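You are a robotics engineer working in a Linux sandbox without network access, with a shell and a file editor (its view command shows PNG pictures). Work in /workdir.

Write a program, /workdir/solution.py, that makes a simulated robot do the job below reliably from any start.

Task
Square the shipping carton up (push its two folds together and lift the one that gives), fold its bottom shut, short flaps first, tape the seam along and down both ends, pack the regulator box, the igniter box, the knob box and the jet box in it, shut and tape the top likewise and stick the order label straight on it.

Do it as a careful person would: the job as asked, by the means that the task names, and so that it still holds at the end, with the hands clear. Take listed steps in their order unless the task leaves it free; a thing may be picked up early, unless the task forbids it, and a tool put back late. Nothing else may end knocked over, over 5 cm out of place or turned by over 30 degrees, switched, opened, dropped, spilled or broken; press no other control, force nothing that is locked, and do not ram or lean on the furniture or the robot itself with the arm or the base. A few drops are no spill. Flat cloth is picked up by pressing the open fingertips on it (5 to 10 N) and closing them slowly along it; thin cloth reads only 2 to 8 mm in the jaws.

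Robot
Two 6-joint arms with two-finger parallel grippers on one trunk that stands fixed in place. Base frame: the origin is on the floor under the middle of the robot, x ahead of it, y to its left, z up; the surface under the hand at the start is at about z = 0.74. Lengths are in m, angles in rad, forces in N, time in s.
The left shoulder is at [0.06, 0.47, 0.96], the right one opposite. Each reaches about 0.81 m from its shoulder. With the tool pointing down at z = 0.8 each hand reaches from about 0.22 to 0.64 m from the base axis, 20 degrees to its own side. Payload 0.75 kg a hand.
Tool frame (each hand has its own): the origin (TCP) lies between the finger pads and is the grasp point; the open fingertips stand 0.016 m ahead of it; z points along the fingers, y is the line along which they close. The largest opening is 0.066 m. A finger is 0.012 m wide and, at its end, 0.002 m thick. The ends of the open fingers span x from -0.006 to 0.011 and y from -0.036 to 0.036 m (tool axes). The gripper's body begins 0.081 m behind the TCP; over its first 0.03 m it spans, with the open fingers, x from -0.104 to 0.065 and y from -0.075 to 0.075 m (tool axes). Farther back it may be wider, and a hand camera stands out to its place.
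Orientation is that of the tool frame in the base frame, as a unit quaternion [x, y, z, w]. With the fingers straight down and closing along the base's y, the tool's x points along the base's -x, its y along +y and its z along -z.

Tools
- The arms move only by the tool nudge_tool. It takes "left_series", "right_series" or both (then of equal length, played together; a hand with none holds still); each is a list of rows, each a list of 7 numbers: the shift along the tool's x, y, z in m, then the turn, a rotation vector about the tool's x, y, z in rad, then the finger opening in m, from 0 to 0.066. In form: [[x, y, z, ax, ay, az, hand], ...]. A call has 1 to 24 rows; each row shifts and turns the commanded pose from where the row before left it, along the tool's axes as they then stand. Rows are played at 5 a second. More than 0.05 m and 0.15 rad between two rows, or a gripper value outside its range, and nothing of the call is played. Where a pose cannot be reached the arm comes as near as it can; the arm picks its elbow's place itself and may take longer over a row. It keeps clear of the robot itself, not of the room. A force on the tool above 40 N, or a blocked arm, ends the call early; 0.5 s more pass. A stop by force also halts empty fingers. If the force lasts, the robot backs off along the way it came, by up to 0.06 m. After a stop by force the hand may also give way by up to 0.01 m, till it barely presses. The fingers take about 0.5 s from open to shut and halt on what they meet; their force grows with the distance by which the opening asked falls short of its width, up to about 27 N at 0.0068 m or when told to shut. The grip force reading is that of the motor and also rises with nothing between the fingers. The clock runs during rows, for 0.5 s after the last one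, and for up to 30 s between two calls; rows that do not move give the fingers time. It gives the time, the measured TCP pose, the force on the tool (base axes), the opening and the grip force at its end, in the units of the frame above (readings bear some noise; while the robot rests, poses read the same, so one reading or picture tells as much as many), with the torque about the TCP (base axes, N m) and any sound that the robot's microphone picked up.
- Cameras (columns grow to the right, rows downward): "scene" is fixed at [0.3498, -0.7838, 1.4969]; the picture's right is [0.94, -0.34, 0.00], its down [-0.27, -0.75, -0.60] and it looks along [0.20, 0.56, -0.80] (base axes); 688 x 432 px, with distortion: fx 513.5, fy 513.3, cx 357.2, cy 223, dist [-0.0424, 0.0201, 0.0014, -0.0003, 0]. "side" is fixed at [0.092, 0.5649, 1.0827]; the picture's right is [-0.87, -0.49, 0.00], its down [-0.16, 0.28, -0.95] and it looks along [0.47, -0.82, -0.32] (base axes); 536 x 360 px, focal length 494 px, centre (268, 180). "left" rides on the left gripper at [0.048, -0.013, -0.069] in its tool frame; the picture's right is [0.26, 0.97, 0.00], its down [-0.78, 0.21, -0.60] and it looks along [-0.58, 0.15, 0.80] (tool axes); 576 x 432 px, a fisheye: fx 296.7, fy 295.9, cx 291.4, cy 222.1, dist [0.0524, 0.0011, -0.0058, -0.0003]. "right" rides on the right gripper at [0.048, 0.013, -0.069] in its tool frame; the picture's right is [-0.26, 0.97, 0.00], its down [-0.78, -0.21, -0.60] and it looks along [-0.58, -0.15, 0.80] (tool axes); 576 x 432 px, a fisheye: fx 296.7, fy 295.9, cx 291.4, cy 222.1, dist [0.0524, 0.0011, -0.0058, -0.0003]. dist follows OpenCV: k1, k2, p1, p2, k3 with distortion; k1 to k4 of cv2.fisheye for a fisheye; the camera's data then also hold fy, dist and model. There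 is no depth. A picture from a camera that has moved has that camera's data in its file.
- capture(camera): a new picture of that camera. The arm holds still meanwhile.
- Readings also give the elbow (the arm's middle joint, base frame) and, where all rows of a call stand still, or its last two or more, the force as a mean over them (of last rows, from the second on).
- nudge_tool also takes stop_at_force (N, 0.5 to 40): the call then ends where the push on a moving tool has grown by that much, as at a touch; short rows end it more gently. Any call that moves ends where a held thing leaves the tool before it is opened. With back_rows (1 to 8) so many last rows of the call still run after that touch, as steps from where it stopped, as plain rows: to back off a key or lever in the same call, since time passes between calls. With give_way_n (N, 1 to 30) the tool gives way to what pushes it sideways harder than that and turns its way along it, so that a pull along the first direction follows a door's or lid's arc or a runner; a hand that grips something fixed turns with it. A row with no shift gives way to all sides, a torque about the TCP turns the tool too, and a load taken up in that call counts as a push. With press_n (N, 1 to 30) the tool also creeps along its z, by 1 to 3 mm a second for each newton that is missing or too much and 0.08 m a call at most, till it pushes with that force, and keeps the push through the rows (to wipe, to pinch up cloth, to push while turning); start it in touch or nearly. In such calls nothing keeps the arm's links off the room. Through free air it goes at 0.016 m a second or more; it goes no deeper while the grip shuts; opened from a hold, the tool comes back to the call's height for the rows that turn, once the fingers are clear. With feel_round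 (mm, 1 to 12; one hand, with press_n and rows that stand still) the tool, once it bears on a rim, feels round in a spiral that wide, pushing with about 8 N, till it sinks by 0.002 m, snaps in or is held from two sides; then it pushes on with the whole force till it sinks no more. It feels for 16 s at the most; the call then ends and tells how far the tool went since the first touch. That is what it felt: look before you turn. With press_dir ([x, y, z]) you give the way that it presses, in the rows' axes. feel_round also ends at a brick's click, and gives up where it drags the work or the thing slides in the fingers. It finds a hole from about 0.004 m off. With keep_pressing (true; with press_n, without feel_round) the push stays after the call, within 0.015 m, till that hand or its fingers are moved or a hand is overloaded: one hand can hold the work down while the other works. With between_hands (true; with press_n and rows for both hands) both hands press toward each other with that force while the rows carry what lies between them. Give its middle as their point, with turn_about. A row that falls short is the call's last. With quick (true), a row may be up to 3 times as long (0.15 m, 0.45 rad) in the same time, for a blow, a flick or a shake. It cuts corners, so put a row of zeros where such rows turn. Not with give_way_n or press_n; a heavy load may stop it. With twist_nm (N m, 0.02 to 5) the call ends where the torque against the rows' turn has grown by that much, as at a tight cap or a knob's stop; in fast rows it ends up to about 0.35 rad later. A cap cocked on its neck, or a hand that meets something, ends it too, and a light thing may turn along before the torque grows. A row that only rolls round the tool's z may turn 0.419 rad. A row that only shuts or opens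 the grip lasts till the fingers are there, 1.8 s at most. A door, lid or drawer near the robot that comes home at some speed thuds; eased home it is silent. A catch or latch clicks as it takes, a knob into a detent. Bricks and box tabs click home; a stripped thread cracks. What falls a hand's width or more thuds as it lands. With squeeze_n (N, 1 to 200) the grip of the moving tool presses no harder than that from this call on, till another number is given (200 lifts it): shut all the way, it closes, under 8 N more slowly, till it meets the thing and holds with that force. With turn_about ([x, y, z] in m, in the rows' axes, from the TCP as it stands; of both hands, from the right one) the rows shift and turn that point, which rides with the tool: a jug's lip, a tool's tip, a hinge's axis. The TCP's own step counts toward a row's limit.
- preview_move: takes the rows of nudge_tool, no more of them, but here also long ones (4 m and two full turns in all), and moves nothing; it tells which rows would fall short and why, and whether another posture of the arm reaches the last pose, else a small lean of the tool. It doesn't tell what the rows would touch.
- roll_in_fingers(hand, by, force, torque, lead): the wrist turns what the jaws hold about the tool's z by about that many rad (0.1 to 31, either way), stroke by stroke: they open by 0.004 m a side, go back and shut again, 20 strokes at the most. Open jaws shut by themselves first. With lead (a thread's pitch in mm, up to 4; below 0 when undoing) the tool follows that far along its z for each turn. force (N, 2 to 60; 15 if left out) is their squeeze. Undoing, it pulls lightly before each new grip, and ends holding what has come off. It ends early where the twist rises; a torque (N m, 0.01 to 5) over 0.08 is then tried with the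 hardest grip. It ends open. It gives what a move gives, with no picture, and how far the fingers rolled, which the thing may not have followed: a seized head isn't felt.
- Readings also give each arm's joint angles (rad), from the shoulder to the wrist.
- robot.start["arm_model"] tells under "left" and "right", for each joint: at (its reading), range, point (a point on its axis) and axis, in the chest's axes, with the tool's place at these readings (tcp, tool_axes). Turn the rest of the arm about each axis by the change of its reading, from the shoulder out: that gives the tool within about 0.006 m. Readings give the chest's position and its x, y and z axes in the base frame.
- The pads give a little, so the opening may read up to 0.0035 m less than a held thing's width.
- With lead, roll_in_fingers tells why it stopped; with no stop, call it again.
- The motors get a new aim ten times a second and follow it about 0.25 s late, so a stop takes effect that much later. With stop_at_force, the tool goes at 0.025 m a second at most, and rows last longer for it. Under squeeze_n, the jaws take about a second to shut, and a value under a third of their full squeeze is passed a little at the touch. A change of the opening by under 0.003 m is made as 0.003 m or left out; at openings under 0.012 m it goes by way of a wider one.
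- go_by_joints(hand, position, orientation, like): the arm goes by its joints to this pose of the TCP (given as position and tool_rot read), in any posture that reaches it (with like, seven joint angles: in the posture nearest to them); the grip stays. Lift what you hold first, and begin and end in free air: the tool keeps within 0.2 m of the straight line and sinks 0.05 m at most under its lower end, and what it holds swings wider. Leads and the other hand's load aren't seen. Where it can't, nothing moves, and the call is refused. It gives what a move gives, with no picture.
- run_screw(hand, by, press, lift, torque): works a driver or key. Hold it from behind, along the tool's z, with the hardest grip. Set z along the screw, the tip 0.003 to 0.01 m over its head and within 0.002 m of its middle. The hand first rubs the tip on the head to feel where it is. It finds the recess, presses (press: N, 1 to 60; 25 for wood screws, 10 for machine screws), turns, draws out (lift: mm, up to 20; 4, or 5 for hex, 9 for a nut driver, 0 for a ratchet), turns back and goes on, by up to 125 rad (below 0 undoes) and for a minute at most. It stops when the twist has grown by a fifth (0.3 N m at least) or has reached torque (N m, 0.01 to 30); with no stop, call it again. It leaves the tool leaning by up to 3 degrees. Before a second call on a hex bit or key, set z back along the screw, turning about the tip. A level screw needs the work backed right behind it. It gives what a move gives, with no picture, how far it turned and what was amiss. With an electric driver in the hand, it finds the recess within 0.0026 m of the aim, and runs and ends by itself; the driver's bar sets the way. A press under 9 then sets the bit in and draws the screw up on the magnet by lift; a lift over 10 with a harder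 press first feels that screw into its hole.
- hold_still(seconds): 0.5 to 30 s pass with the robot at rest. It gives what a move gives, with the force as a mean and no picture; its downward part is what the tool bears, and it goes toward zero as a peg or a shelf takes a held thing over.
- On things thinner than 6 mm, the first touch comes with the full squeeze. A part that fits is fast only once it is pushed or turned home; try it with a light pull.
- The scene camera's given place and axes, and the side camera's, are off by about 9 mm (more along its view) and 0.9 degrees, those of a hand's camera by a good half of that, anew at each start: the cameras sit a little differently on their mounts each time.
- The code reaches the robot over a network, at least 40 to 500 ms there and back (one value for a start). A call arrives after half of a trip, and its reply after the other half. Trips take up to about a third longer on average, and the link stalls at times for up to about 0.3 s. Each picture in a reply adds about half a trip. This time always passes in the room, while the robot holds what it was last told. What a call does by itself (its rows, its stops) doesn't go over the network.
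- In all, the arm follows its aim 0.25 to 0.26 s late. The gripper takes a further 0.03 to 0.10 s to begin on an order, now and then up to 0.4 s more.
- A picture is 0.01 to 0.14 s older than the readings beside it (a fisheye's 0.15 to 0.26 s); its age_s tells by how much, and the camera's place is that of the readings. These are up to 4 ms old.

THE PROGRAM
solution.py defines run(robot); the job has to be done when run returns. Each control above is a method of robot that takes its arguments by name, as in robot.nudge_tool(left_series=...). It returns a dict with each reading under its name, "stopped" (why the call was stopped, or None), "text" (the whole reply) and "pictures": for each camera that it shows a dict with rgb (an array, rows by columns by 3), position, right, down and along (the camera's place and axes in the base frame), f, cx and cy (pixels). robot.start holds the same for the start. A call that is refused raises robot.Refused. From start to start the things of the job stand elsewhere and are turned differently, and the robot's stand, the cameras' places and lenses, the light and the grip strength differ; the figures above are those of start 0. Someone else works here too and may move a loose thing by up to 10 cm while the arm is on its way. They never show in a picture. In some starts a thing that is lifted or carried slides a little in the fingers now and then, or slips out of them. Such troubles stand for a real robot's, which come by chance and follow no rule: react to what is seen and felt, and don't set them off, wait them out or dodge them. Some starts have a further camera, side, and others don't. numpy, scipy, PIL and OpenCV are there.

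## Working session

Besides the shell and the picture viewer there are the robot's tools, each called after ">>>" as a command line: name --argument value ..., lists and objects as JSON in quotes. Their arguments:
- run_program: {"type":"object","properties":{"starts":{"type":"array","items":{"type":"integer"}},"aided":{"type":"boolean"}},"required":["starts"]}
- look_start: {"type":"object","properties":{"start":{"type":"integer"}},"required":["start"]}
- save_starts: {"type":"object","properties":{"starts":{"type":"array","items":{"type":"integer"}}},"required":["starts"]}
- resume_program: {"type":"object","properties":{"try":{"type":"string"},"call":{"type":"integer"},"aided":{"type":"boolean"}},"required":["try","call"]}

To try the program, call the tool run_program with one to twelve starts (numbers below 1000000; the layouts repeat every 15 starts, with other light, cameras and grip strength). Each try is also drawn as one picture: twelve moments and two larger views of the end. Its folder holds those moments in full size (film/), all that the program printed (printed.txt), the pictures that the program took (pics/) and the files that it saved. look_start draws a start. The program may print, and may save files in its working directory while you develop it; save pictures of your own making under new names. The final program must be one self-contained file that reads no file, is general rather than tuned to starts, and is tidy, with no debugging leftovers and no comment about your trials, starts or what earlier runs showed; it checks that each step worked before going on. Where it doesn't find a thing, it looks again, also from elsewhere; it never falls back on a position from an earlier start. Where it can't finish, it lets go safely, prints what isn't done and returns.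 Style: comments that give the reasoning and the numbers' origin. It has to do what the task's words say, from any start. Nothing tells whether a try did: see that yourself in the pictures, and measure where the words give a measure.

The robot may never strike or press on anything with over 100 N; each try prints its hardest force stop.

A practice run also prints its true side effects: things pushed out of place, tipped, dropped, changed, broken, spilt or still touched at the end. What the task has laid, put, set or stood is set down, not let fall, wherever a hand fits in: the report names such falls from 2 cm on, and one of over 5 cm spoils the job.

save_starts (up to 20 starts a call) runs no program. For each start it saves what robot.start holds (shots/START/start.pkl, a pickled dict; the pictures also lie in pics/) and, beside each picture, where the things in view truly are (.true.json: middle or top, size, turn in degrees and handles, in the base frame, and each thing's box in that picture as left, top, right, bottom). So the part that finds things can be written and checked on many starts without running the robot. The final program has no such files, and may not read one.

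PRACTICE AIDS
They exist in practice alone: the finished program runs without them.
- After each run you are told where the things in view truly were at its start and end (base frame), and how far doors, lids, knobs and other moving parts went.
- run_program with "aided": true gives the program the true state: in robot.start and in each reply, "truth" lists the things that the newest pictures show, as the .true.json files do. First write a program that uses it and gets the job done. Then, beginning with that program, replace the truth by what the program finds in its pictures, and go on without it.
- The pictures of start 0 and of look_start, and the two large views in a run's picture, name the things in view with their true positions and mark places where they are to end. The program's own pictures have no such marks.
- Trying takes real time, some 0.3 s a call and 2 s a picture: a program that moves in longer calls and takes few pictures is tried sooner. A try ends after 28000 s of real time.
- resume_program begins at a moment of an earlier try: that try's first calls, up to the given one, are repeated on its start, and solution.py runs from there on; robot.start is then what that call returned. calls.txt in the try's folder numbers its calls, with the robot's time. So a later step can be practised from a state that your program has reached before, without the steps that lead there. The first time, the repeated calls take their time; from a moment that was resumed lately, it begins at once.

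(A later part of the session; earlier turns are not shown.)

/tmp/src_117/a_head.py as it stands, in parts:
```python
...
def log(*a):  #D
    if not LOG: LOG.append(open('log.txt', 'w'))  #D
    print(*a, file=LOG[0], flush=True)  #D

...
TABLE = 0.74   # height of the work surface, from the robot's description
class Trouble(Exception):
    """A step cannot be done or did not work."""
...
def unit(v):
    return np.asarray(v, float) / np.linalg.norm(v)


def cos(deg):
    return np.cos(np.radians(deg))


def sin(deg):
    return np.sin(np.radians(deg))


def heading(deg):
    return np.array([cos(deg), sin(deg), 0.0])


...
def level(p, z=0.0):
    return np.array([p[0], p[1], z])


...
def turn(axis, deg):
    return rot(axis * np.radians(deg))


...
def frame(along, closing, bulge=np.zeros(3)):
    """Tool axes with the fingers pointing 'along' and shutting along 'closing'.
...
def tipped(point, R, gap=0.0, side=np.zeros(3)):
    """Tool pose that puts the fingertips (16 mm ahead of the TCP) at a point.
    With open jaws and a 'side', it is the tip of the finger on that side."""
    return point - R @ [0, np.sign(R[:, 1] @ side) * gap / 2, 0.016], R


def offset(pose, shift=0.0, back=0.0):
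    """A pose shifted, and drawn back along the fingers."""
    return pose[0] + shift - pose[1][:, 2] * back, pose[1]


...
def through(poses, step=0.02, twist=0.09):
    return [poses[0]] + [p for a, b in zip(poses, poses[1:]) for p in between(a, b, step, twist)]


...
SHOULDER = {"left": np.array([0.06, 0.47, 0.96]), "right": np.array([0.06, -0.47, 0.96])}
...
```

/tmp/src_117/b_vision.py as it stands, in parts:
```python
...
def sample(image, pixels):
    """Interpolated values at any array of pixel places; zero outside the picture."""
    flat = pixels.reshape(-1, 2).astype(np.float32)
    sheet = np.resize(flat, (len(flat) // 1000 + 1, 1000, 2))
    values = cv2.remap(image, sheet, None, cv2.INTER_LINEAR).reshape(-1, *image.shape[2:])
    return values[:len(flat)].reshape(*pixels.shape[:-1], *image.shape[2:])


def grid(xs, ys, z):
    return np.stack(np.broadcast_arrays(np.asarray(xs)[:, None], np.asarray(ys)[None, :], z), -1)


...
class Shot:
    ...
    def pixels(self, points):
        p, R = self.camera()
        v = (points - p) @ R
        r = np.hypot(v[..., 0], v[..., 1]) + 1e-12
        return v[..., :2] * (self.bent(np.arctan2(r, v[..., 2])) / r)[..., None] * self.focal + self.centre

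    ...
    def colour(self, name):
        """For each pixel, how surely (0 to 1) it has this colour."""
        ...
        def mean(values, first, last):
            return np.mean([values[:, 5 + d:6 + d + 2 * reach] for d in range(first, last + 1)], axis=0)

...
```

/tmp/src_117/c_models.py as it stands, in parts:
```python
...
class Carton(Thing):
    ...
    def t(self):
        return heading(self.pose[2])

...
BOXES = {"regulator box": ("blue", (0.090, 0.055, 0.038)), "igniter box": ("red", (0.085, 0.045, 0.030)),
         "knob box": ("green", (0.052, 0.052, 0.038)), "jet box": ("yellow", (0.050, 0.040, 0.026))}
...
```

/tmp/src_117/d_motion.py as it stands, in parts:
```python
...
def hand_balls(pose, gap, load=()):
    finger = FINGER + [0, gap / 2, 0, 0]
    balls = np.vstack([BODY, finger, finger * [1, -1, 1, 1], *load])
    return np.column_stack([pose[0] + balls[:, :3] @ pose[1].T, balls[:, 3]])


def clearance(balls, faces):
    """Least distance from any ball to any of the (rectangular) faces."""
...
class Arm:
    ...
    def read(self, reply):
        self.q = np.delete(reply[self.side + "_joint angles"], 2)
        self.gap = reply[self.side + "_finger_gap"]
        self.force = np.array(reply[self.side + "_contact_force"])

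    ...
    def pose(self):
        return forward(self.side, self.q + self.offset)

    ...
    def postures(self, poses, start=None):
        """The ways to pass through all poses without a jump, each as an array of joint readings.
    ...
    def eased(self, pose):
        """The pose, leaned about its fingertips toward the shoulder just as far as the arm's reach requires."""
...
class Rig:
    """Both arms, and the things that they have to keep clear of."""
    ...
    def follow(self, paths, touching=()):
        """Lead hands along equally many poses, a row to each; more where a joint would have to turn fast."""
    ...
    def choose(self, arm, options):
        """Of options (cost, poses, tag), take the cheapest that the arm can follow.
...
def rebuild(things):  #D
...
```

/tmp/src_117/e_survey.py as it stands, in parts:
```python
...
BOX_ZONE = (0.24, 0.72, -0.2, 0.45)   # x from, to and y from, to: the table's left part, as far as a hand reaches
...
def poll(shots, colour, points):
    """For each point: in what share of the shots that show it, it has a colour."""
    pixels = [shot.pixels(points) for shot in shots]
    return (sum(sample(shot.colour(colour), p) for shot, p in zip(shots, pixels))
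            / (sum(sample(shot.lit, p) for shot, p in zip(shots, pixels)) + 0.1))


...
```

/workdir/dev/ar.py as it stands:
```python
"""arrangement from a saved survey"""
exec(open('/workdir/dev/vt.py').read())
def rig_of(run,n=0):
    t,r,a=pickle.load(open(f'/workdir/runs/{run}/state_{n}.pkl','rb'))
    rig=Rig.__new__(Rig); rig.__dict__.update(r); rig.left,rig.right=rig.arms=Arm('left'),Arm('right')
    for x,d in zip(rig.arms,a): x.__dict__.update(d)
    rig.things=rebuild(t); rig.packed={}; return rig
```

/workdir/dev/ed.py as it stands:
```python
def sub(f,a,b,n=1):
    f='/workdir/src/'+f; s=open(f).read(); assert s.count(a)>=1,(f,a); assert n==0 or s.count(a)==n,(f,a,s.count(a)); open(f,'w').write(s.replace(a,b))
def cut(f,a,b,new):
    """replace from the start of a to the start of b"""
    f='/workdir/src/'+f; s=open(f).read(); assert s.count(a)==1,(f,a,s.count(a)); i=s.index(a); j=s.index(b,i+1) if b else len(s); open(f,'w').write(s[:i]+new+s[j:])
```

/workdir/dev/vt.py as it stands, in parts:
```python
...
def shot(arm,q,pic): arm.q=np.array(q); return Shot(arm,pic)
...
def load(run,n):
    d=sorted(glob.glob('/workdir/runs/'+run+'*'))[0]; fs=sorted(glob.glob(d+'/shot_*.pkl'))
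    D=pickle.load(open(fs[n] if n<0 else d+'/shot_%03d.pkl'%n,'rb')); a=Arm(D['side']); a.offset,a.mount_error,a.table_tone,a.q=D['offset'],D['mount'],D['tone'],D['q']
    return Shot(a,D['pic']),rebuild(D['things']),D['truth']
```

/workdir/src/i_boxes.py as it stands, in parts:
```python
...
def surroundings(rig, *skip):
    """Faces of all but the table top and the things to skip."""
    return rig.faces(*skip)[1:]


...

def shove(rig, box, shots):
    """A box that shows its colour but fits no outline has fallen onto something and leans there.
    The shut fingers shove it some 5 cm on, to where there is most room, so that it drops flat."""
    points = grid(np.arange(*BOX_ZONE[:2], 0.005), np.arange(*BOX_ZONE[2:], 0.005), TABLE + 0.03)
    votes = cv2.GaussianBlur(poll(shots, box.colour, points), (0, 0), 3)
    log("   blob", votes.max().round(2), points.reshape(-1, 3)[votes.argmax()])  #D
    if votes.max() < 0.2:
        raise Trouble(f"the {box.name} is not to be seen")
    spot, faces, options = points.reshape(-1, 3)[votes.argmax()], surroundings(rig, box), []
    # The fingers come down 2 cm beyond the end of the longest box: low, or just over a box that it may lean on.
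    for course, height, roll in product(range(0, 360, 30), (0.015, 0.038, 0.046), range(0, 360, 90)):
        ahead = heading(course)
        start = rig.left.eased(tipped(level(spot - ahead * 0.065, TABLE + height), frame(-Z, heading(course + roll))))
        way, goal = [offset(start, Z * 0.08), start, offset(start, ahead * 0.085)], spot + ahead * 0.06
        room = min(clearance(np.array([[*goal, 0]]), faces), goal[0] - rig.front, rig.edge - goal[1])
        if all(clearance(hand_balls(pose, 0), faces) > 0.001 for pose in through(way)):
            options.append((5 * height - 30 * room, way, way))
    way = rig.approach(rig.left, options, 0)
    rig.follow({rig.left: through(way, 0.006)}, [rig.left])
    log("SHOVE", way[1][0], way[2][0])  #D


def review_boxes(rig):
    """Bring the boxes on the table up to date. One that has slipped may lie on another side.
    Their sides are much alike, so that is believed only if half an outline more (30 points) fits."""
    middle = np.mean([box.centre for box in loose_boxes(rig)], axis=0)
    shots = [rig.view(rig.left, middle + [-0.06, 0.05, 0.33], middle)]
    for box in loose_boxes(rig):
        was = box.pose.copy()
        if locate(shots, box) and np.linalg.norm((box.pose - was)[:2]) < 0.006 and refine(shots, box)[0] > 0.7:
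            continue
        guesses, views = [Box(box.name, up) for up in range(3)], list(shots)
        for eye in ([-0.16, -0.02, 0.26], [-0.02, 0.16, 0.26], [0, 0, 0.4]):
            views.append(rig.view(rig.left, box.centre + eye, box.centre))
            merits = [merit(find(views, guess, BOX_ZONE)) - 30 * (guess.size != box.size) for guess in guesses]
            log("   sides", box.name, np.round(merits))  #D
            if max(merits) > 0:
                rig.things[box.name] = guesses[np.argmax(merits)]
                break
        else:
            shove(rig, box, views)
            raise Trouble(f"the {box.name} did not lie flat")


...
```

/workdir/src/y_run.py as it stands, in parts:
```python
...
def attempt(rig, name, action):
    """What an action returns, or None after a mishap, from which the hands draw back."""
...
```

>>> run_program --starts '[1018]'

```text
start 1018: the program ran to its end; ended at 825 s after 367 calls; force stops 0; side effects: none; picture: runs/118_start1018/film.png
truly, at the start (base frame, m): shipping carton middle [0.497, -0.247, 0.742], turned -107.0 degrees; regulator box middle [0.402, -0.04, 0.759], turned -92.0 degrees; shipping carton inside top [0.454, -0.234, 0.828], turned -107.0 degrees; igniter box middle [0.379, 0.078, 0.755], turned 89.0 degrees; knob box middle [0.462, 0.196, 0.759], turned 114.0 degrees; jet box middle [0.562, 0.179, 0.753], turned 103.0 degrees; order label middle [0.575, 0.039, 0.815], turned -98.0 degrees; short burner tube middle [0.39, 0.524, 0.749], turned -90.0 degrees; short burner tube middle [0.39, 0.464, 0.749], turned -89.0 degrees; shipping carton left bottom flap middle [0.421, -0.188, 0.749], turned to 0.0 degrees (shut 90.0, open 0.0); shipping carton front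 bottom flap middle [0.407, -0.22, 0.742], turned to 0.0 degrees (shut 90.0, open 0.0); brass thumb nut middle [0.36, 0.393, 0.761], turned -90.0 degrees; rack post middle [0.489, 0.393, 0.806], turned -90.0 degrees; brass thumb nut middle [0.416, 0.393, 0.761], turned -90.0 degrees; brass thumb nut middle [0.304, 0.393, 0.761], turned -90.0 degrees; shipping carton back bottom flap middle [0.359, -0.383, 0.752], turned to 0.0 degrees (shut 90.0, open 0.0)
truly, at the end (base frame, m): shipping carton middle [0.446, 0.024, 0.792], turned -40.0 degrees; regulator box middle [0.442, -0.083, 0.766], turned -130.0 degrees; shipping carton inside top [0.389, -0.042, 0.748], turned -40.0 degrees; igniter box middle [0.366, 0.236, 0.755], turned 89.0 degrees; knob box middle [0.462, 0.196, 0.759], turned 114.0 degrees; jet box middle [0.562, 0.179, 0.753], turned 103.0 degrees; order label middle [0.575, 0.039, 0.815], turned -98.0 degrees; rack post middle [0.489, 0.393, 0.806], turned -90.0 degrees; rack post middle [0.489, 0.343, 0.806], turned -90.0 degrees; brass thumb nut middle [0.36, 0.393, 0.761], turned -90.0 degrees; short burner tube middle [0.39, 0.524, 0.749], turned -90.0 degrees; short burner tube middle [0.39, 0.464, 0.749], turned -89.0 degrees; brass thumb nut middle [0.416, 0.393, 0.761], turned -90.0 degrees; brass thumb nut middle [0.304, 0.393, 0.761], turned -90.0 degrees
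truly, parts that move: shipping carton left bottom flap turns from 90 (shut) to 0 (open) degrees: 0 at the start, 0 to 159.3 on the way, 89.8 at the end; shipping carton front bottom flap turns from 90 (shut) to 0 (open) degrees: 0 at the start, -2.4 to 90.3 on the way, 90.1 at the end; shipping carton back bottom flap turns from 90 (shut) to 0 (open) degrees: 0 at the start, -3.3 to 90.4 on the way, 90.1 at the end; shipping carton left wall turns from 90 (shut) to 0 (open) degrees: 2 at the start, 2 to 135 on the way, 87.7 at the end; shipping carton right bottom flap turns from 90 (shut) to 0 (open) degrees: -0 at the start, -0 to 164.8 on the way, 89.8 at the end; shipping carton back wall turns from 90 (shut) to 0 (open) degrees: 178 at the start, 45 to 178 on the way, 92.3 at the end; shipping carton right wall turns from 90 (shut) to 0 (open) degrees: 2 at the start, 2 to 135 on the way, 87.7 at the end; shipping carton left top flap turns from 90 (shut) to 0 (open) degrees: 0 at the start, 0 to 1.2 on the way, 0.9 at the end
Mishap in 'make room': stopped in row 7 (left hand): the held thing left the tool; the commanded pose is now the measured one
again: make room
```

```bash
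cd /workdir; cat > /tmp/x.py <<'EOF'
def _resume(self):  #D
    things, rest, arms = pickle.load(open("/workdir/runs/118_start1018/state_9.pkl", "rb"))  #D
    rest.pop("clock"); self.__dict__.update(rest)  #D
    for a, d in zip(self.arms, arms): a.offset, a.mount_error, a.table_tone = d["offset"], d["mount_error"], d["table_tone"]  #D
    self.things = rebuild(things)  #D
    self.things["regulator box"].pose[:] = 0.35, 0.159, -90; self.things["igniter box"].pose[:] = 0.323, 0.233, 90  #D
    attempt(self, "x", partial(packed, name="regulator box")); attempt(self, "x", partial(packed, name="regulator box"))  #D
    return 10  #D
Rig.resume = _resume  #D
EOF
dev/cfg None 11 /tmp/x.py
```

```text
(no output)
```

>>> resume_program --try "117_start1018" --call 380

```text
start 1018: the program ran to its end; ended at 1461 s after 366 calls; force stops 0; side effects: sp regulator was dropped, not set down; regulator box was let fall 9 cm into its place; picture: runs/119_start1018/film.png
truly, at the start (base frame, m): shipping carton middle [0.497, -0.247, 0.742], turned -107.0 degrees; regulator box middle [0.402, -0.04, 0.759], turned -92.0 degrees; shipping carton inside top [0.454, -0.234, 0.828], turned -107.0 degrees; igniter box middle [0.379, 0.078, 0.755], turned 89.0 degrees; knob box middle [0.462, 0.196, 0.759], turned 114.0 degrees; jet box middle [0.562, 0.179, 0.753], turned 103.0 degrees; order label middle [0.575, 0.039, 0.815], turned -98.0 degrees; short burner tube middle [0.39, 0.524, 0.749], turned -90.0 degrees; short burner tube middle [0.39, 0.464, 0.749], turned -89.0 degrees; shipping carton left bottom flap middle [0.421, -0.188, 0.749], turned to 0.0 degrees (shut 90.0, open 0.0); shipping carton front bottom flap middle [0.407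, -0.22, 0.742], turned to 0.0 degrees (shut 90.0, open 0.0); brass thumb nut middle [0.36, 0.393, 0.761], turned -90.0 degrees; rack post middle [0.489, 0.393, 0.806], turned -90.0 degrees; brass thumb nut middle [0.416, 0.393, 0.761], turned -90.0 degrees; brass thumb nut middle [0.304, 0.393, 0.761], turned -90.0 degrees; shipping carton back bottom flap middle [0.359, -0.383, 0.752], turned to 0.0 degrees (shut 90.0, open 0.0)
truly, at the end (base frame, m): shipping carton middle [0.444, 0.025, 0.792], turned -41.0 degrees; regulator box middle [0.333, 0.181, 0.771], turned -93.0 degrees; shipping carton inside top [0.388, -0.041, 0.748], turned -41.0 degrees; igniter box middle [0.322, 0.237, 0.755], turned 89.0 degrees; knob box middle [0.626, 0.222, 0.759], turned -61.0 degrees; jet box middle [0.562, 0.179, 0.753], turned 103.0 degrees; order label middle [0.575, 0.039, 0.815], turned -98.0 degrees; rack post middle [0.489, 0.393, 0.806], turned -90.0 degrees; rack post middle [0.489, 0.343, 0.806], turned -90.0 degrees
truly, parts that move: shipping carton left bottom flap turns from 90 (shut) to 0 (open) degrees: 0 at the start, 0 to 162.9 on the way, 89.9 at the end; shipping carton front bottom flap turns from 90 (shut) to 0 (open) degrees: 0 at the start, -2.3 to 90.3 on the way, 90.1 at the end; shipping carton back bottom flap turns from 90 (shut) to 0 (open) degrees: 0 at the start, -0.8 to 90.4 on the way, 90.1 at the end; shipping carton left wall turns from 90 (shut) to 0 (open) degrees: 2 at the start, 2 to 135 on the way, 87.7 at the end; shipping carton right bottom flap turns from 90 (shut) to 0 (open) degrees: -0 at the start, -0 to 159.1 on the way, 93.5 at the end; shipping carton back wall turns from 90 (shut) to 0 (open) degrees: 178 at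 the start, 45 to 178 on the way, 92.3 at the end; shipping carton right wall turns from 90 (shut) to 0 (open) degrees: 2 at the start, 2 to 135 on the way, 87.7 at the end; shipping carton left top flap turns from 90 (shut) to 0 (open) degrees: 0 at the start, 0 to 0 on the way, -0 at the end
Mishap in 'x': the left hand cannot reach
Mishap in 'x': the left hand cannot reach
Mishap in 'pack the regulator box': the regulator box is not where it was
Mishap in 'pack the regulator box': the left hand cannot reach
again: pack the regulator box
Mishap in 'pack the regulator box': the left hand cannot reach
again: pack the regulator box
Mishap in 'pack the regulator box': the left hand cannot reach
again: pack the regulator box
Mishap in 'pack the regulator box': the left hand cannot reach
again: pack the regulator box
Mishap in 'pack the regulator box': the left hand cannot reach
again: pack the regulator box
Mishap in 'pack the regulator box': the left hand cannot reach
again: pack the regulator box
Mishap in 'pack the regulator box': the left hand cannot reach
again: pack the regulator box
Mishap in 'pack the regulator box': the left hand cannot reach
again: pack the regulator box
Gave up: it did not work in 8 attempts. Not done: pack the regulator box; pack the igniter box; pack the knob box; pack the jet box; place it for taping again; fold the short top flaps; shut and tape the top; stick the label on; put the tape gun back
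```

```bash
cd /workdir; RUN=119_start1018 dev/lg "shot|blob|sides|MISHAP" 160 | head -16; cat > /tmp/t5.py <<'EOF'
exec(open('/workdir/dev/ar.py').read())
rig=rig_of('118_start1018',9); s,things,_=load('119_start1018',8); rig.things=things
box=things['regulator box']; spot=np.array([0.33,0.18,0.77]); faces=surroundings(rig,box)
print(rig.front,rig.edge,[(k,t.pose[:3]) for k,t in things.items()])
for course in range(0,360,30):
  row=[]
  for height, roll in product((0.015, 0.038, 0.046), range(0, 360, 90)):
        ahead = heading(course)
        start = rig.left.eased(tipped(level(spot - ahead * 0.065, TABLE + height), frame(-Z, heading(course + roll))))
        way, goal = [offset(start, Z * 0.08), start, offset(start, ahead * 0.085)], spot + ahead * 0.06
        room = min(clearance(np.array([[*goal, 0]]), faces), goal[0] - rig.front, rig.edge - goal[1])
        row.append(f"{min(clearance(hand_balls(pose, 0), faces) for pose in through(way))*1000:4.0f}{'+' if rig.left.postures(through(way,0.03,0.15)) else '-'}")
  print(course,round(room,3),*row)
EOF
python3 /tmp/t5.py
```

```text
shot 54 left [0.74 0.01 1.72 0.4 1.1 -0.39]
shot 55 right [0.55 -0.1 1.9 0.37 1.2 -0.53]
shot 56 left [0.95 0.65 0.8 0.16 1.64 -0.07]
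shot 57 left [1.07 0.66 0.71 0.01 1.75 -0.01]
shot 58 left [0.56 0.3 1.39 0.18 1.58 -0.11]
shot 59 left [1.29 0.24 1.77 -0.31 1.44 0.3]
 sides regulator box [-30 -30 0]
shot 60 left [0.24 0.08 2.01 0.58 1.28 -0.6]
 sides regulator box [-30 -30 0]
shot 61 left [0.74 0.46 0.98 0.16 2.08 -0.04]
 sides regulator box [-30 -30 0]
 blob 3.09 [0.555 0.095 0.77]
MISHAP the left hand cannot reach
shot 62 left [0.74 0 1.75 0.41 1.09 -0.4]
shot 63 right [0.56 -0.12 1.89 0.36 1.2 -0.52]
shot 64 left [0.94 0.65 0.8 0.16 1.63 -0.08]Traceback (most recent call last):
  File "/tmp/t5.py", line 2, in <module>
    rig=rig_of('118_start1018',9); s,things,_=load('119_start1018',8); rig.things=things
                                              ~~~~^^^^^^^^^^^^^^^^^^^
  File "<string>", line 34, in load
FileNotFoundError: [Errno 2] No such file or directory: '/workdir/runs/119_start1018/shot_008.pkl'
```

```bash
cd /workdir; python3 - <<'EOF'
exec(open('/workdir/dev/ed.py').read())
sub('i_boxes.py','''    votes = cv2.GaussianBlur(poll(shots, box.colour, points), (0, 0), 3)
''','''    votes = np.mean([sample(shot.colour(box.colour) * shot.lit, shot.pixels(points)) for shot in shots], axis=0)
    votes = cv2.GaussianBlur(votes, (0, 0), 4)
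''')
EOF
sed -i 's/load(.119_start1018.,8)/load("119_start1018",61)/' /tmp/t5.py; cat >> /tmp/t5.py <<'EOF'
shots=[load("119_start1018",n)[0] for n in (58,59,60,61)]
points = grid(np.arange(*BOX_ZONE[:2], 0.005), np.arange(*BOX_ZONE[2:], 0.005), TABLE + 0.03)
for name in BOXES:
    votes = np.mean([sample(shot.colour(BOXES[name][0]) * shot.lit, shot.pixels(points)) for shot in shots], axis=0); votes = cv2.GaussianBlur(votes, (0, 0), 4)
    p=points.reshape(-1, 3)[votes.argmax()]; m=votes.max(); votes[np.linalg.norm(points-p,axis=-1)<0.09]=0
    print(name,m.round(2),p,votes.max().round(2))
EOF
python3 /tmp/t5.py
```

```text
0.25599999999999995 0.2760000000000001 [('regulator box', array([   0.328,    0.189, -182.553])), ('igniter box', array([ 0.323,  0.233, 90.   ])), ('label', array([ 0.569,  0.045, -7.596])), ('tape gun', array([  0.478,  -0.616, -10.876])), ('carton', array([  0.384,  -0.038, 139.781])), ('knob box', array([ 0.457,  0.201, 24.519])), ('jet box', array([ 0.556,  0.185, 11.834]))]
0 0.044  -28+  -12+   -4+  -12+  -27+   -9+   -8+   -9+  -27+   -7+   -9+   -7+
30 0.036  -27+  -10+   -4-  -10+  -28+  -14+   -4-  -14+  -28+  -15+   -6-  -15+
60 0.015  -27+  -16+  -24+  -16+  -27+  -19+  -24+  -19+  -27+  -17+  -24+  -17+
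90 0.0  -22+  -23+  -24+  -26+  -24+  -24+  -24+  -27+  -26+  -24+  -24+  -27+
120 0.0  -28+  -28+  -28+  -28+  -20+  -24+  -20+  -22+  -18+  -24+  -18+  -19+
150 0.022  -24+  -24+  -26+  -24+  -24+  -19+  -27+  -19+  -23+  -18+  -27+  -19+
180 0.014  -14+  -20+  -28+  -20+  -16+  -20+  -24+  -20+  -21+  -19+  -24+  -19+
210 0.022   -3+  -11+  -26+  -11+   -5+  -15+  -28+  -15+   -5+  -17+  -26+  -17+
240 0.043   -5-   -7+  -18+   -7+   -6-  -18+  -27+  -18+   -9-  -19+  -27+  -19+
270 0.015  -13+  -27+  -13+  -12+  -13+  -26+  -13+  -11+  -12+  -26+  -12+  -11+
300 0.023  -20+  -27+  -20+  -19+  -17+  -21+  -17+  -19+  -15+  -17+  -15+  -23+
330 0.054   -6+   -5+   -5+   -5+   -5+  -16+   -2+   -8+   -7+  -18+   -7+  -12+
regulator box 0.69 [0.315 0.195 0.77 ] 0.14
igniter box 0.26 [0.335 0.245 0.77 ] 0.07
knob box 0.33 [0.45  0.215 0.77 ] 0.01
jet box 0.23 [0.405 0.395 0.77 ] 0.22
```

```bash
cd /workdir; python3 - <<'EOF'
exec(open('/workdir/dev/ed.py').read())
cut('i_boxes.py','def shove(','def review_boxes(','''def shove(rig, box, shots):
    """A box that shows its colour but fits no outline has fallen onto something and leans there.
    The shut fingers shove it some 5 cm on, to where there is most room, so that it drops flat."""
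    points = grid(np.arange(*BOX_ZONE[:2], 0.005), np.arange(BOX_ZONE[2], rig.edge + 0.02, 0.005), TABLE + 0.03)
    votes = np.mean([sample(shot.colour(box.colour) * shot.lit, shot.pixels(points)) for shot in shots], axis=0)
    votes = cv2.GaussianBlur(votes, (0, 0), 4)
    log("   blob", votes.max().round(2), points.reshape(-1, 3)[votes.argmax()])  #D
    if votes.max() < 0.12:   # Even the smallest box, with its labels, fills a fifth of such a patch.
        raise Trouble(f"the {box.name} is not to be seen")
    spot, faces, options = points.reshape(-1, 3)[votes.argmax()], surroundings(rig, box), []
    outward = unit(level(spot - SHOULDER["left"]))
    # The fingers come down 2 cm beyond the end of the longest box: low, or just over a box that it may lean on.
    for course, height, lean, roll in product(range(0, 360, 30), (0.015, 0.038, 0.046), (0, 20, 40), range(0, 360, 90)):
        ahead, R = heading(course), frame(outward * sin(lean) - Z * cos(lean), turn(Z, roll) @ outward)
        start, goal = tipped(level(spot - ahead * 0.065, TABLE + height), R), spot + ahead * 0.06
        way = [offset(start, Z * 0.08), start, offset(start, ahead * 0.085)]
        room = min(clearance(np.array([[*goal, 0]]), faces), goal[0] - rig.front, rig.edge - goal[1])
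        if all(clearance(hand_balls(pose, 0), faces) > 0.002 for pose in through(way)):
            options.append((5 * height + lean / 200 - 30 * room, way, way))
    way = rig.approach(rig.left, options, 0)
    rig.follow({rig.left: through(way, 0.006)}, [rig.left])
    log("SHOVE", way[1][0], way[2][0])  #D


''')
EOF
cat > /tmp/t5.py <<'EOF'
exec(open('/workdir/dev/ar.py').read())
import time
rig=rig_of('118_start1018',9); s,things,_=load("119_start1018",61); rig.things=things
shots=[load("119_start1018",n)[0] for n in (58,59,60,61)]
def approach(arm,options,gap):
    print(len(options)); w,q=rig.choose(arm,options); print(q.round(1),w[1][0],w[2][0],w[1][1][:,2]); return w
rig.approach=approach; rig.follow=lambda *a:None
for name in BOXES:
    t=time.time(); 
    try: shove(rig,things[name],shots)
    except Trouble as e: print(e)
    print(name,time.time()-t)
EOF
python3 /tmp/t5.py; dev/cfg None 11 /tmp/x.py
```

```text
159
[ 0.6  0.2  2.   0.1  0.9 -1.8] [0.348 0.251 0.794] [0.305 0.178 0.794] [ 0. -0. -1.]
regulator box 1.0499560832977295
130
[0.8 0.1 2.2 0.1 0.8 0.1] [0.27  0.245 0.771] [0.355 0.245 0.771] [ 0. -0. -1.]
igniter box 0.9800469875335693
181
[ 0.4  0.4  1.7  0.1  1.  -0.1] [0.45  0.28  0.794] [0.45  0.195 0.794] [ 0. -0. -1.]
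knob box 0.9891841411590576
228
[0.6 0.5 1.4 0.1 1.2 0.1] [0.465 0.19  0.802] [0.55  0.19  0.802] [ 0. -0. -1.]
jet box 0.9882309436798096
```

>>> resume_program --try "117_start1018" --call 380

```text
start 1018: the program ran to its end; ended at 1206 s after 206 calls; force stops 1, the hardest at 40 N; side effects: none; picture: runs/120_start1018/film.png
truly, at the start (base frame, m): shipping carton middle [0.497, -0.247, 0.742], turned -107.0 degrees; regulator box middle [0.402, -0.04, 0.759], turned -92.0 degrees; shipping carton inside top [0.454, -0.234, 0.828], turned -107.0 degrees; igniter box middle [0.379, 0.078, 0.755], turned 89.0 degrees; knob box middle [0.462, 0.196, 0.759], turned 114.0 degrees; jet box middle [0.562, 0.179, 0.753], turned 103.0 degrees; order label middle [0.575, 0.039, 0.815], turned -98.0 degrees; short burner tube middle [0.39, 0.524, 0.749], turned -90.0 degrees; short burner tube middle [0.39, 0.464, 0.749], turned -89.0 degrees; shipping carton left bottom flap middle [0.421, -0.188, 0.749], turned to 0.0 degrees (shut 90.0, open 0.0); shipping carton front bottom flap middle [0.407, -0.22, 0.742], turned to 0.0 degrees (shut 90.0, open 0.0); brass thumb nut middle [0.36, 0.393, 0.761], turned -90.0 degrees; rack post middle [0.489, 0.393, 0.806], turned -90.0 degrees; brass thumb nut middle [0.416, 0.393, 0.761], turned -90.0 degrees; brass thumb nut middle [0.304, 0.393, 0.761], turned -90.0 degrees; shipping carton back bottom flap middle [0.359, -0.383, 0.752], turned to 0.0 degrees (shut 90.0, open 0.0)
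truly, at the end (base frame, m): shipping carton middle [0.444, 0.025, 0.792], turned -41.0 degrees; regulator box middle [0.439, -0.083, 0.766], turned -130.0 degrees; shipping carton inside top [0.388, -0.041, 0.748], turned -41.0 degrees; igniter box middle [0.44, -0.082, 0.8], turned 50.0 degrees; knob box middle [0.462, 0.196, 0.759], turned 114.0 degrees; jet box middle [0.562, 0.179, 0.753], turned 103.0 degrees; order label middle [0.575, 0.039, 0.815], turned -98.0 degrees; rack post middle [0.489, 0.393, 0.806], turned -90.0 degrees; rack post middle [0.489, 0.343, 0.806], turned -90.0 degrees; short burner tube middle [0.39, 0.524, 0.749], turned -90.0 degrees; brass thumb nut middle [0.36, 0.393, 0.761], turned -90.0 degrees; short burner tube middle [0.39, 0.464, 0.749], turned -89.0 degrees; brass thumb nut middle [0.416, 0.393, 0.761], turned -90.0 degrees; brass thumb nut middle [0.304, 0.393, 0.761], turned -90.0 degrees
truly, parts that move: shipping carton left bottom flap turns from 90 (shut) to 0 (open) degrees: 0 at the start, 0 to 89.9 on the way, 89.8 at the end; shipping carton front bottom flap turns from 90 (shut) to 0 (open) degrees: 0 at the start, 0 to 90.1 on the way, 90.1 at the end; shipping carton back bottom flap turns from 90 (shut) to 0 (open) degrees: 0 at the start, 0 to 90.1 on the way, 90.1 at the end; shipping carton left top flap turns from 90 (shut) to 0 (open) degrees: -0 at the start, -0 to -0 on the way, -0 at the end; shipping carton front top flap turns from 90 (shut) to 0 (open) degrees: -25.9 at the start, -25.9 to -25.9 on the way, -25.9 at the end; shipping carton left wall turns from 90 (shut) to 0 (open) degrees: 87.7 at the start, 87.7 to 87.7 on the way, 87.7 at the end; shipping carton back top flap turns from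 90 (shut) to 0 (open) degrees: -24.7 at the start, -24.7 to -24.7 on the way, -24.7 at the end; shipping carton right top flap turns from 90 (shut) to 0 (open) degrees: -0 at the start, -0 to -0 on the way, -0 at the end
Mishap in 'x': the regulator box did not lie flat
Mishap in 'pack the regulator box': stopped in row 8 (left hand): the force on the tool passed its limit at 40 N (the readings are from after the stop); the commanded pose is now the measured one
again: pack the regulator box
Mishap in 'pack the regulator box': stopped in row 10 (left hand): the held thing left the tool; the commanded pose is now the measured one
again: pack the regulator box
```

```bash
cd /workdir; RUN=120_start1018 dev/lg "" 170 | grep -v "^travel\|^shot" | sed -n '/SHOVE/,/STEP 11/p' | cut -c1-170 | grep -v "locate carton" | head -100
```

```text
SHOVE [0.348 0.251 0.794] [0.305 0.178 0.794]
MISHAP the regulator box did not lie flat
jaws [('l', 20.1)]
jaws [('r', 66.0)]
899 l [0.306 0.177 0.806] miss [1 -1 1] [0 0 0] F [-1 1 -4] g 20.1
901 l [0.307 0.178 0.866] miss [0 1 0] [0 0 0] F [0 2 -3] g 20.1
904 l [0.305 0.178 1.03] miss [-2 0 0] [0 0 0] F [0 0 -4] g 20.1
905 r [0.322 -0.219 1.017] miss [0 0 -5] [-1 0 0] F [-4 -2 -3] g 66.0
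907 r [0.327 -0.24 1.073] miss [0 0 1] [0 0 0] F [0 1 -4] g 66.0
908 r [0.327 -0.241 1.074] miss [0 -1 1] [0 0 0] F [-1 0 -4] g 66.0
911 l [0.363 0.513 1.192] miss [1 4 -4] [-1 0 0] F [5 0 5] g 20.1
914 r [0.367 -0.492 1.198] miss [0 -2 -3] [1 1 0] F [1 0 -3] g 66.0
918 l [0.318 0.141 1.024] miss [-1 -1 -2] [1 -1 0] F [0 0 2] g 66.0
923 r [0.322 -0.218 1.022] miss [2 1 -3] [-1 0 0] F [0 2 4] g 66.0
 scores [191]
 flaps [93 -25 2 -24 -1]
928 l [0.352 0.024 0.992] miss [3 0 0] [0 0 0] F [-7 10 -4] g 66.0
packed regulator box 0.0
931 l [0.315 0.013 1.024] miss [-1 0 1] [0 0 0] F [1 0 -3] g 66.0
packed regulator box 0.0
935 l [0.386 0.234 0.991] miss [0 0 -2] [0 1 0] F [8 -6 1] g 66.0
 locate regulator box [1 49] [0.326 0.179 6.567] moved [-2.002 -9.344 9.553]
939 l [0.219 0.15 0.933] miss [1 0 -1] [0 -1 0] F [3 -6 0] g 66.0
 sides regulator box [-30 -30 100]
 locate igniter box [0.98 53] [0.316 0.242 -0.264] moved [-7.49 8.626 -90.264]
943 l [0.209 0.213 0.935] miss [0 0 0] [0 0 0] F [2 -6 -1] g 66.0
 sides igniter box [-30 -30 109]
 locate knob box [0.8 37] [0.456 0.201 24.815] moved [-0.629 0.083 0.296]
 locate jet box [0.87 34] [0.555 0.185 11.687] moved [-0.294 0.156 -0.147]
STEP 10 pack the regulator box
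arrangement 0 1 0
park regulator box left [0.326 0.179 6.796] -> [0.331 0.165 0]
949 r [0.366 -0.494 1.198] miss [-1 -4 -3] [1 1 0] F [0 0 -5] g 66.0
952 l [0.281 0.16 0.871] miss [-1 -1 1] [0 0 0] F [-3 5 0] g 66.0
 locate regulator box [0.88 52] [0.326 0.179 6.893] moved [0.054 0.744 0.097]
956 l [0.298 0.169 0.805] miss [0 1 -1] [0 0 0] F [1 -1 2] g 66.0
958 l [0.303 0.167 0.795] miss [1 -2 21] [0 -1 0] F [-1 -1 5] g 66.0 stopped in row 8 (left hand): the force on the tool passed its limit at 40 N (the readings
stopped in row 8 (left hand): the force on the tool passed its limit at 40 N (the readings are from after the stop); the commanded pose is now the measured one [array([1.
MISHAP stopped in row 8 (left hand): the force on the tool passed its limit at 40 N (the readings are from after the stop); the commanded pose is now the measured one
jaws [('l', 66.0)]
jaws [('r', 66.0)]
962 l [0.302 0.169 0.806] miss [-1 1 1] [0 0 0] F [0 0 -5] g 66.0
964 l [0.288 0.164 0.865] miss [-1 0 0] [0 0 0] F [0 0 -5] g 66.0
967 l [0.287 0.164 1.031] miss [-1 0 1] [0 0 0] F [0 0 -4] g 66.0
968 r [0.367 -0.496 1.207] miss [2 -1 -5] [0 1 0] F [-4 0 -6] g 66.0
970 r [0.336 -0.497 1.258] miss [-1 0 1] [0 0 0] F [1 1 -4] g 66.0
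971 r [0.336 -0.497 1.258] miss [0 0 0] [0 0 0] F [1 1 -3] g 66.0
975 l [0.362 0.512 1.191] miss [0 3 -5] [-1 0 0] F [4 0 5] g 66.0
976 r [0.367 -0.49 1.201] miss [0 0 0] [0 0 0] F [4 -1 5] g 66.0
980 l [0.318 0.144 1.02] miss [-1 2 -6] [1 0 0] F [1 1 3] g 66.0
985 r [0.32 -0.22 1.024] miss [0 -1 -1] [-1 0 0] F [1 0 4] g 66.0
 scores [206]
 flaps [93 -25 2 -24 -1]
990 l [0.351 0.025 0.995] miss [3 1 2] [0 0 0] F [-7 10 -3] g 66.0
packed regulator box 0.0
993 l [0.315 0.013 1.022] miss [0 0 -1] [0 0 0] F [-6 12 -6] g 66.0
packed regulator box 0.0
997 l [0.383 0.233 0.991] miss [-2 -1 -2] [-1 0 0] F [8 -4 1] g 66.0
 locate regulator box [1 50] [0.329 0.177 6.545] moved [2.77 -2.311 -0.348]
 locate igniter box [0.98 50] [0.316 0.241 -0.309] moved [0.106 0.164 -0.331]
 locate knob box [0.84 36] [0.457 0.201 24.571] moved [-0.025 -0.248 -0.192]
 locate jet box [0.87 33] [0.556 0.185 12.079] moved [0.224 -0.207 0.263]
AGAIN pack the regulator box
arrangement 0 1 0
park regulator box left [0.329 0.177 6.665] -> [0.331 0.165 0]
1002 r [0.367 -0.492 1.197] miss [1 -2 -4] [1 0 0] F [1 1 -4] g 66.0
1006 l [0.284 0.159 0.861] miss [2 1 0] [0 -1 0] F [-2 6 1] g 66.0
 locate regulator box [0.88 50] [0.329 0.178 6.408] moved [-0.236 0.66 -0.258]
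1009 l [0.312 0.17 0.802] miss [-1 -2 -1] [0 0 0] F [0 0 3] g 66.0
1012 l [0.322 0.176 0.773] miss [0 1 1] [0 0 0] F [1 -2 2] g 66.0
jaws [('l', 58.2)]
 in hand regulator box 0 0.54
 lift straight
1018 l [0.318 0.176 0.868] miss [-4 2 -4] [1 1 0] F [0 0 -7] g 57.9
1020 l [0.286 0.151 0.862] miss [3 0 1] [-1 0 0] F [-2 6 0] g 57.9
1021 l [0.281 0.152 0.861] miss [-1 -1 0] [0 0 0] F [0 5 -1] g 57.9
 in hand regulator box -2 0.51
1025 l [0.323 0.164 0.788] miss [0 1 1] [0 0 0] F [-3 4 0] g 57.9
1027 l [0.325 0.162 0.772] miss [2 -1 2] [0 0 0] F [-4 5 6] g 57.6
jaws [('l', 66.0)]
1032 l [0.282 0.151 0.86] miss [0 -1 0] [0 0 0] F [0 1 -4] g 66.0
 locate regulator box [0.93 57] [0.333 0.163 4.359] moved [2.439 -1.859 4.359]
1035 l [0.276 0.158 0.856] miss [0 0 0] [0 0 0] F [4 -6 -3] g 66.0
 locate regulator box [1 57] [0.333 0.163 4.52] moved [-0.175 0.311 0.162]
1038 l [0.314 0.162 0.802] miss [0 0 1] [0 0 0] F [-2 5 3] g 66.0
1041 l [0.326 0.162 0.771] miss [2 -1 1] [0 0 1] F [-2 5 4] g 66.0
jaws [('l', 54.6)]
 in hand regulator box 2 0.34
 lift straight
1047 l [0.323 0.165 0.863] miss [-1 2 -8] [0 0 0] F [0 0 0] g 0.0 stopped in row 10 (left hand): the held thing left the tool; the commanded pose is now the
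stopped in row 10 (left hand): the held thing left the tool; the commanded pose is now the measured one [array([1.1 , 0.24, 2.09, -0.78, 0.74, 1.82])]
MISHAP stopped in row 10 (left hand): the held thing left the tool; the commanded pose is now the measured one
jaws [('l', 20.1)]
jaws [('r', 66.0)]
1051 l [0.323 0.166 0.871] miss [0 1 -2] [0 0 0] F [-1 -1 -4] g 20.1
1053 l [0.294 0.164 0.922] miss [-1 0 0] [0 0 0] F [0 0 -4] g 20.1
1055 l [0.293 0.163 1.03] miss [-1 -1 0] [0 0 0] F [0 -1 -4] g 20.1
1056 r [0.367 -0.493 1.21] miss [3 -2 -4] [0 1 0] F [-4 1 -6] g 66.0
1058 r [0.336 -0.494 1.261] miss [-1 0 1] [0 0 0] F [0 1 -5] g 66.0
1060 r [0.335 -0.494 1.262] miss [0 0 0] [0 0 0] F [1 1 -4] g 66.0
```

```bash
cd /workdir; dev/cfg None 99; cat dev/sum; rm -rf runs/09* runs/08* runs/07*; df -h /workdir | tail -1
```

```text
#!/bin/bash
# sum RUN : mishaps of all starts of a run
cd /workdir; for d in runs/$1_*; do echo "== $d"; RUN=$(basename $d) dev/lg "STEP|MISHAP|AGAIN|TROUBLE|stroke|taped|askew|NO CHAIN|SAVED" 130 | awk '/^STEP/{s=$2; next} /^SAVED/{if($2!="gun")c=$2"@"$5; else g=$5; next} {print "[" s " from " c "] " $0}'; done
/dev/vda        252G   11G   71G  13% /
```

>>> run_program --starts '[1023,1025,1026,1027,1028,1029,1030,1031,1032,1033,1034,1035]'

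```text
start 1023: the program ran to its end; ended at 1464 s after 667 calls; force stops 0; side effects: none; picture: runs/121_start1023/film.png
truly, at the start (base frame, m): regulator box middle [0.306, 0.097, 0.759], turned -164.0 degrees; shipping carton inside top [0.409, -0.134, 0.828], turned -90.0 degrees; igniter box middle [0.399, 0.242, 0.755], turned -28.0 degrees; knob box middle [0.455, 0.037, 0.759], turned 141.0 degrees; jet box middle [0.523, 0.246, 0.753], turned -146.0 degrees; order label middle [0.574, 0.142, 0.815], turned -90.0 degrees; short burner tube middle [0.39, 0.624, 0.749], turned -90.0 degrees; short burner tube middle [0.39, 0.564, 0.749], turned -89.0 degrees; shipping carton left bottom flap middle [0.364, -0.098, 0.749], turned to 0.0 degrees (shut 90.0, open 0.0); shipping carton front bottom flap middle [0.36, -0.134, 0.742], turned to 0.0 degrees (shut 90.0, open 0.0); brass thumb nut middle [0.304, 0.493, 0.761], turned -90.0 degrees; shipping carton left wall middle [0.454, -0.098, 0.749], turned to 2.0 degrees (shut 90.0, open 0.0); brass thumb nut middle [0.36, 0.493, 0.761], turned -90.0 degrees; brass thumb nut middle [0.416, 0.493, 0.761], turned -90.0 degrees; rack post middle [0.489, 0.493, 0.806], turned -90.0 degrees; shipping carton back bottom flap middle [0.36, -0.303, 0.752], turned to 0.0 degrees (shut 90.0, open 0.0)
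truly, at the end (base frame, m): shipping carton middle [0.459, -0.006, 0.792], turned -41.0 degrees; regulator box middle [0.449, -0.112, 0.766], turned 48.0 degrees; shipping carton inside top [0.402, -0.071, 0.748], turned -41.0 degrees; igniter box middle [0.449, -0.113, 0.8], turned 49.0 degrees; knob box middle [0.393, -0.064, 0.764], turned -132.0 degrees; jet box middle [0.395, -0.068, 0.796], turned -42.0 degrees; order label middle [0.434, -0.038, 0.845], turned -131.0 degrees; rack post middle [0.489, 0.493, 0.806], turned -90.0 degrees; rack post middle [0.489, 0.443, 0.806], turned -90.0 degrees; brass thumb nut middle [0.36, 0.493, 0.761], turned -90.0 degrees; brass thumb nut middle [0.416, 0.493, 0.761], turned -90.0 degrees; brass thumb nut middle [0.304, 0.493, 0.761], turned -90.0 degrees; short burner tube middle [0.39, 0.564, 0.749], turned -89.0 degrees; parts board middle [0.399, 0.469, 0.753], turned -90.0 degrees
truly, parts that move: shipping carton left bottom flap turns from 90 (shut) to 0 (open) degrees: 0 at the start, 0 to 152.8 on the way, 89.7 at the end; shipping carton front bottom flap turns from 90 (shut) to 0 (open) degrees: 0 at the start, -2.7 to 90.3 on the way, 90 at the end; shipping carton left wall turns from 90 (shut) to 0 (open) degrees: 2 at the start, 2 to 135 on the way, 89.2 at the end; shipping carton back bottom flap turns from 90 (shut) to 0 (open) degrees: 0 at the start, -0.3 to 90.3 on the way, 90 at the end; shipping carton back wall turns from 90 (shut) to 0 (open) degrees: 178 at the start, 45 to 178 on the way, 90.8 at the end; shipping carton left top flap turns from 90 (shut) to 0 (open) degrees: 0 at the start, -0.2 to 160.9 on the way, 90.5 at the end; shipping carton right bottom flap turns from 90 (shut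) to 0 (open) degrees: -0 at the start, -0.1 to 156.8 on the way, 89.7 at the end; shipping carton front top flap turns from 90 (shut) to 0 (open) degrees: 0 at the start, -53.6 to 90.3 on the way, 90.3 at the end
Mishap in 'square the carton': stopped in row 6 (right hand): the arm was blocked (hand on something outside); the commanded pose is now the measured one
again: square the carton

start 1025: the program ran to its end; ended at 1416 s after 664 calls; force stops 0; side effects: none; picture: runs/121_start1025/film.png
truly, at the start (base frame, m): regulator box middle [0.425, 0.032, 0.759], turned -42.0 degrees; shipping carton inside top [0.409, -0.184, 0.828], turned -90.0 degrees; igniter box middle [0.352, 0.157, 0.755], turned -135.0 degrees; knob box middle [0.549, -0.023, 0.759], turned -32.0 degrees; jet box middle [0.491, 0.134, 0.753], turned -14.0 degrees; order label middle [0.574, 0.092, 0.815], turned -90.0 degrees; short burner tube middle [0.39, 0.574, 0.749], turned -90.0 degrees; shipping carton left bottom flap middle [0.364, -0.148, 0.749], turned to 0.0 degrees (shut 90.0, open 0.0); shipping carton front bottom flap middle [0.36, -0.184, 0.742], turned to 0.0 degrees (shut 90.0, open 0.0); short burner tube middle [0.39, 0.514, 0.749], turned -89.0 degrees; shipping carton left wall middle [0.454, -0.148, 0.749], turned to 2.0 degrees (shut 90.0, open 0.0); shipping carton back bottom flap middle [0.36, -0.353, 0.752], turned to 0.0 degrees (shut 90.0, open 0.0); shipping carton back wall middle [0.454, -0.353, 0.752], turned to 178.0 degrees (shut 90.0, open 0.0); shipping carton right bottom flap middle [0.364, -0.389, 0.745], turned to -0.0 degrees (shut 90.0, open 0.0); brass thumb nut middle [0.36, 0.443, 0.761], turned -90.0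 degrees; brass thumb nut middle [0.304, 0.443, 0.761], turned -90.0 degrees
truly, at the end (base frame, m): shipping carton middle [0.474, 0.007, 0.792], turned -43.0 degrees; regulator box middle [0.458, -0.101, 0.766], turned 46.0 degrees; shipping carton inside top [0.414, -0.056, 0.748], turned -43.0 degrees; igniter box middle [0.458, -0.101, 0.8], turned 47.0 degrees; knob box middle [0.407, -0.05, 0.764], turned -44.0 degrees; jet box middle [0.41, -0.051, 0.796], turned -43.0 degrees; order label middle [0.444, -0.025, 0.845], turned -135.0 degrees; rack post middle [0.489, 0.443, 0.806], turned -90.0 degrees; rack post middle [0.489, 0.393, 0.806], turned -90.0 degrees; brass thumb nut middle [0.36, 0.443, 0.761], turned -90.0 degrees; brass thumb nut middle [0.416, 0.443, 0.761], turned -90.0 degrees; brass thumb nut middle [0.304, 0.443, 0.761], turned -90.0 degrees; short burner tube middle [0.39, 0.514, 0.749], turned -89.0 degrees; short burner tube middle [0.39, 0.574, 0.749], turned -90.0 degrees
truly, parts that move: shipping carton left bottom flap turns from 90 (shut) to 0 (open) degrees: 0 at the start, 0 to 160.4 on the way, 89.7 at the end; shipping carton front bottom flap turns from 90 (shut) to 0 (open) degrees: 0 at the start, -2.6 to 90.4 on the way, 90 at the end; shipping carton left wall turns from 90 (shut) to 0 (open) degrees: 2 at the start, 2 to 135 on the way, 87.9 at the end; shipping carton back bottom flap turns from 90 (shut) to 0 (open) degrees: 0 at the start, -1.5 to 90.4 on the way, 90 at the end; shipping carton back wall turns from 90 (shut) to 0 (open) degrees: 178 at the start, 45 to 178 on the way, 92.1 at the end; shipping carton right bottom flap turns from 90 (shut) to 0 (open) degrees: -0 at the start, -0 to 159.9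 on the way, 89.7 at the end; shipping carton left top flap turns from 90 (shut) to 0 (open) degrees: 0 at the start, 0 to 158.5 on the way, 90 at the end; shipping carton front top flap turns from 90 (shut) to 0 (open) degrees: 0 at the start, -54.8 to 90.3 on the way, 90.3 at the end
Mishap in 'make room': the knob box is not where it was
again: make room

start 1026: the program ran to its end; ended at 1348 s after 615 calls; force stops 0; side effects: none; picture: runs/121_start1026/film.png
truly, at the start (base frame, m): shipping carton middle [0.428, -0.135, 0.742], turned -68.0 degrees; regulator box middle [0.438, 0.262, 0.759], turned -101.0 degrees; shipping carton inside top [0.387, -0.152, 0.828], turned -68.0 degrees; igniter box middle [0.347, 0.1, 0.755], turned 65.0 degrees; knob box middle [0.448, 0.065, 0.759], turned -110.0 degrees; jet box middle [0.336, 0.271, 0.753], turned -14.0 degrees; order label middle [0.603, 0.1, 0.815], turned -96.0 degrees; shipping carton left bottom flap middle [0.331, -0.137, 0.749], turned to 0.0 degrees (shut 90.0, open 0.0); shipping carton front bottom flap middle [0.341, -0.171, 0.742], turned to 0.0 degrees (shut 90.0, open 0.0); shipping carton left wall middle [0.415, -0.103, 0.749], turned to 2.0 degrees (shut 90.0, open 0.0); shipping carton left top flap middle [0.498, -0.069, 0.749], turned to 0.0 degrees (shut 90.0, open 0.0); shipping carton back bottom flap middle [0.405, -0.328, 0.752], turned to 0.0 degrees (shut 90.0, open 0.0); shipping carton front top flap middle [0.515, -0.1, 0.742], turned to 0.0 degrees (shut 90.0, open 0.0); rack post middle [0.489, 0.443, 0.806], turned -90.0 degrees; label feeder middle [0.629, 0.097, 0.777], turned -96.0 degrees; shipping carton back wall middle [0.492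, -0.293, 0.752], turned to 178.0 degrees (shut 90.0, open 0.0)
truly, at the end (base frame, m): shipping carton middle [0.452, -0.009, 0.792], turned -43.0 degrees; regulator box middle [0.44, -0.113, 0.766], turned 48.0 degrees; shipping carton inside top [0.393, -0.072, 0.748], turned -43.0 degrees; igniter box middle [0.441, -0.116, 0.8], turned 48.0 degrees; knob box middle [0.384, -0.066, 0.764], turned -43.0 degrees; jet box middle [0.388, -0.07, 0.796], turned 141.0 degrees; order label middle [0.423, -0.042, 0.845], turned -133.0 degrees; rack post middle [0.489, 0.493, 0.806], turned -90.0 degrees; rack post middle [0.489, 0.443, 0.806], turned -90.0 degrees; brass thumb nut middle [0.36, 0.493, 0.761], turned -90.0 degrees; brass thumb nut middle [0.416, 0.493, 0.761], turned -90.0 degrees; brass thumb nut middle [0.304, 0.493, 0.761], turned -90.0 degrees
truly, parts that move: shipping carton left bottom flap turns from 90 (shut) to 0 (open) degrees: 0 at the start, 0 to 157.5 on the way, 89.7 at the end; shipping carton front bottom flap turns from 90 (shut) to 0 (open) degrees: 0 at the start, -2.5 to 90.3 on the way, 90 at the end; shipping carton left wall turns from 90 (shut) to 0 (open) degrees: 2 at the start, 2 to 135 on the way, 88 at the end; shipping carton left top flap turns from 90 (shut) to 0 (open) degrees: 0 at the start, 0 to 158.9 on the way, 90 at the end; shipping carton back bottom flap turns from 90 (shut) to 0 (open) degrees: 0 at the start, -1.5 to 90.3 on the way, 90 at the end; shipping carton front top flap turns from 90 (shut) to 0 (open) degrees: 0 at the start, -53.3 to 90.3 on the way, 90.3 at the end; shipping carton back wall turns from 90 (shut) to 0 (open) degrees: 178 at the start, 45 to 178 on the way, 92 at the end;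 shipping carton right bottom flap turns from 90 (shut) to 0 (open) degrees: -0 at the start, -0 to 158.8 on the way, 89.7 at the end

start 1027: the program ran to its end; ended at 1510 s after 670 calls; force stops 0; side effects: none; picture: runs/121_start1027/film.png
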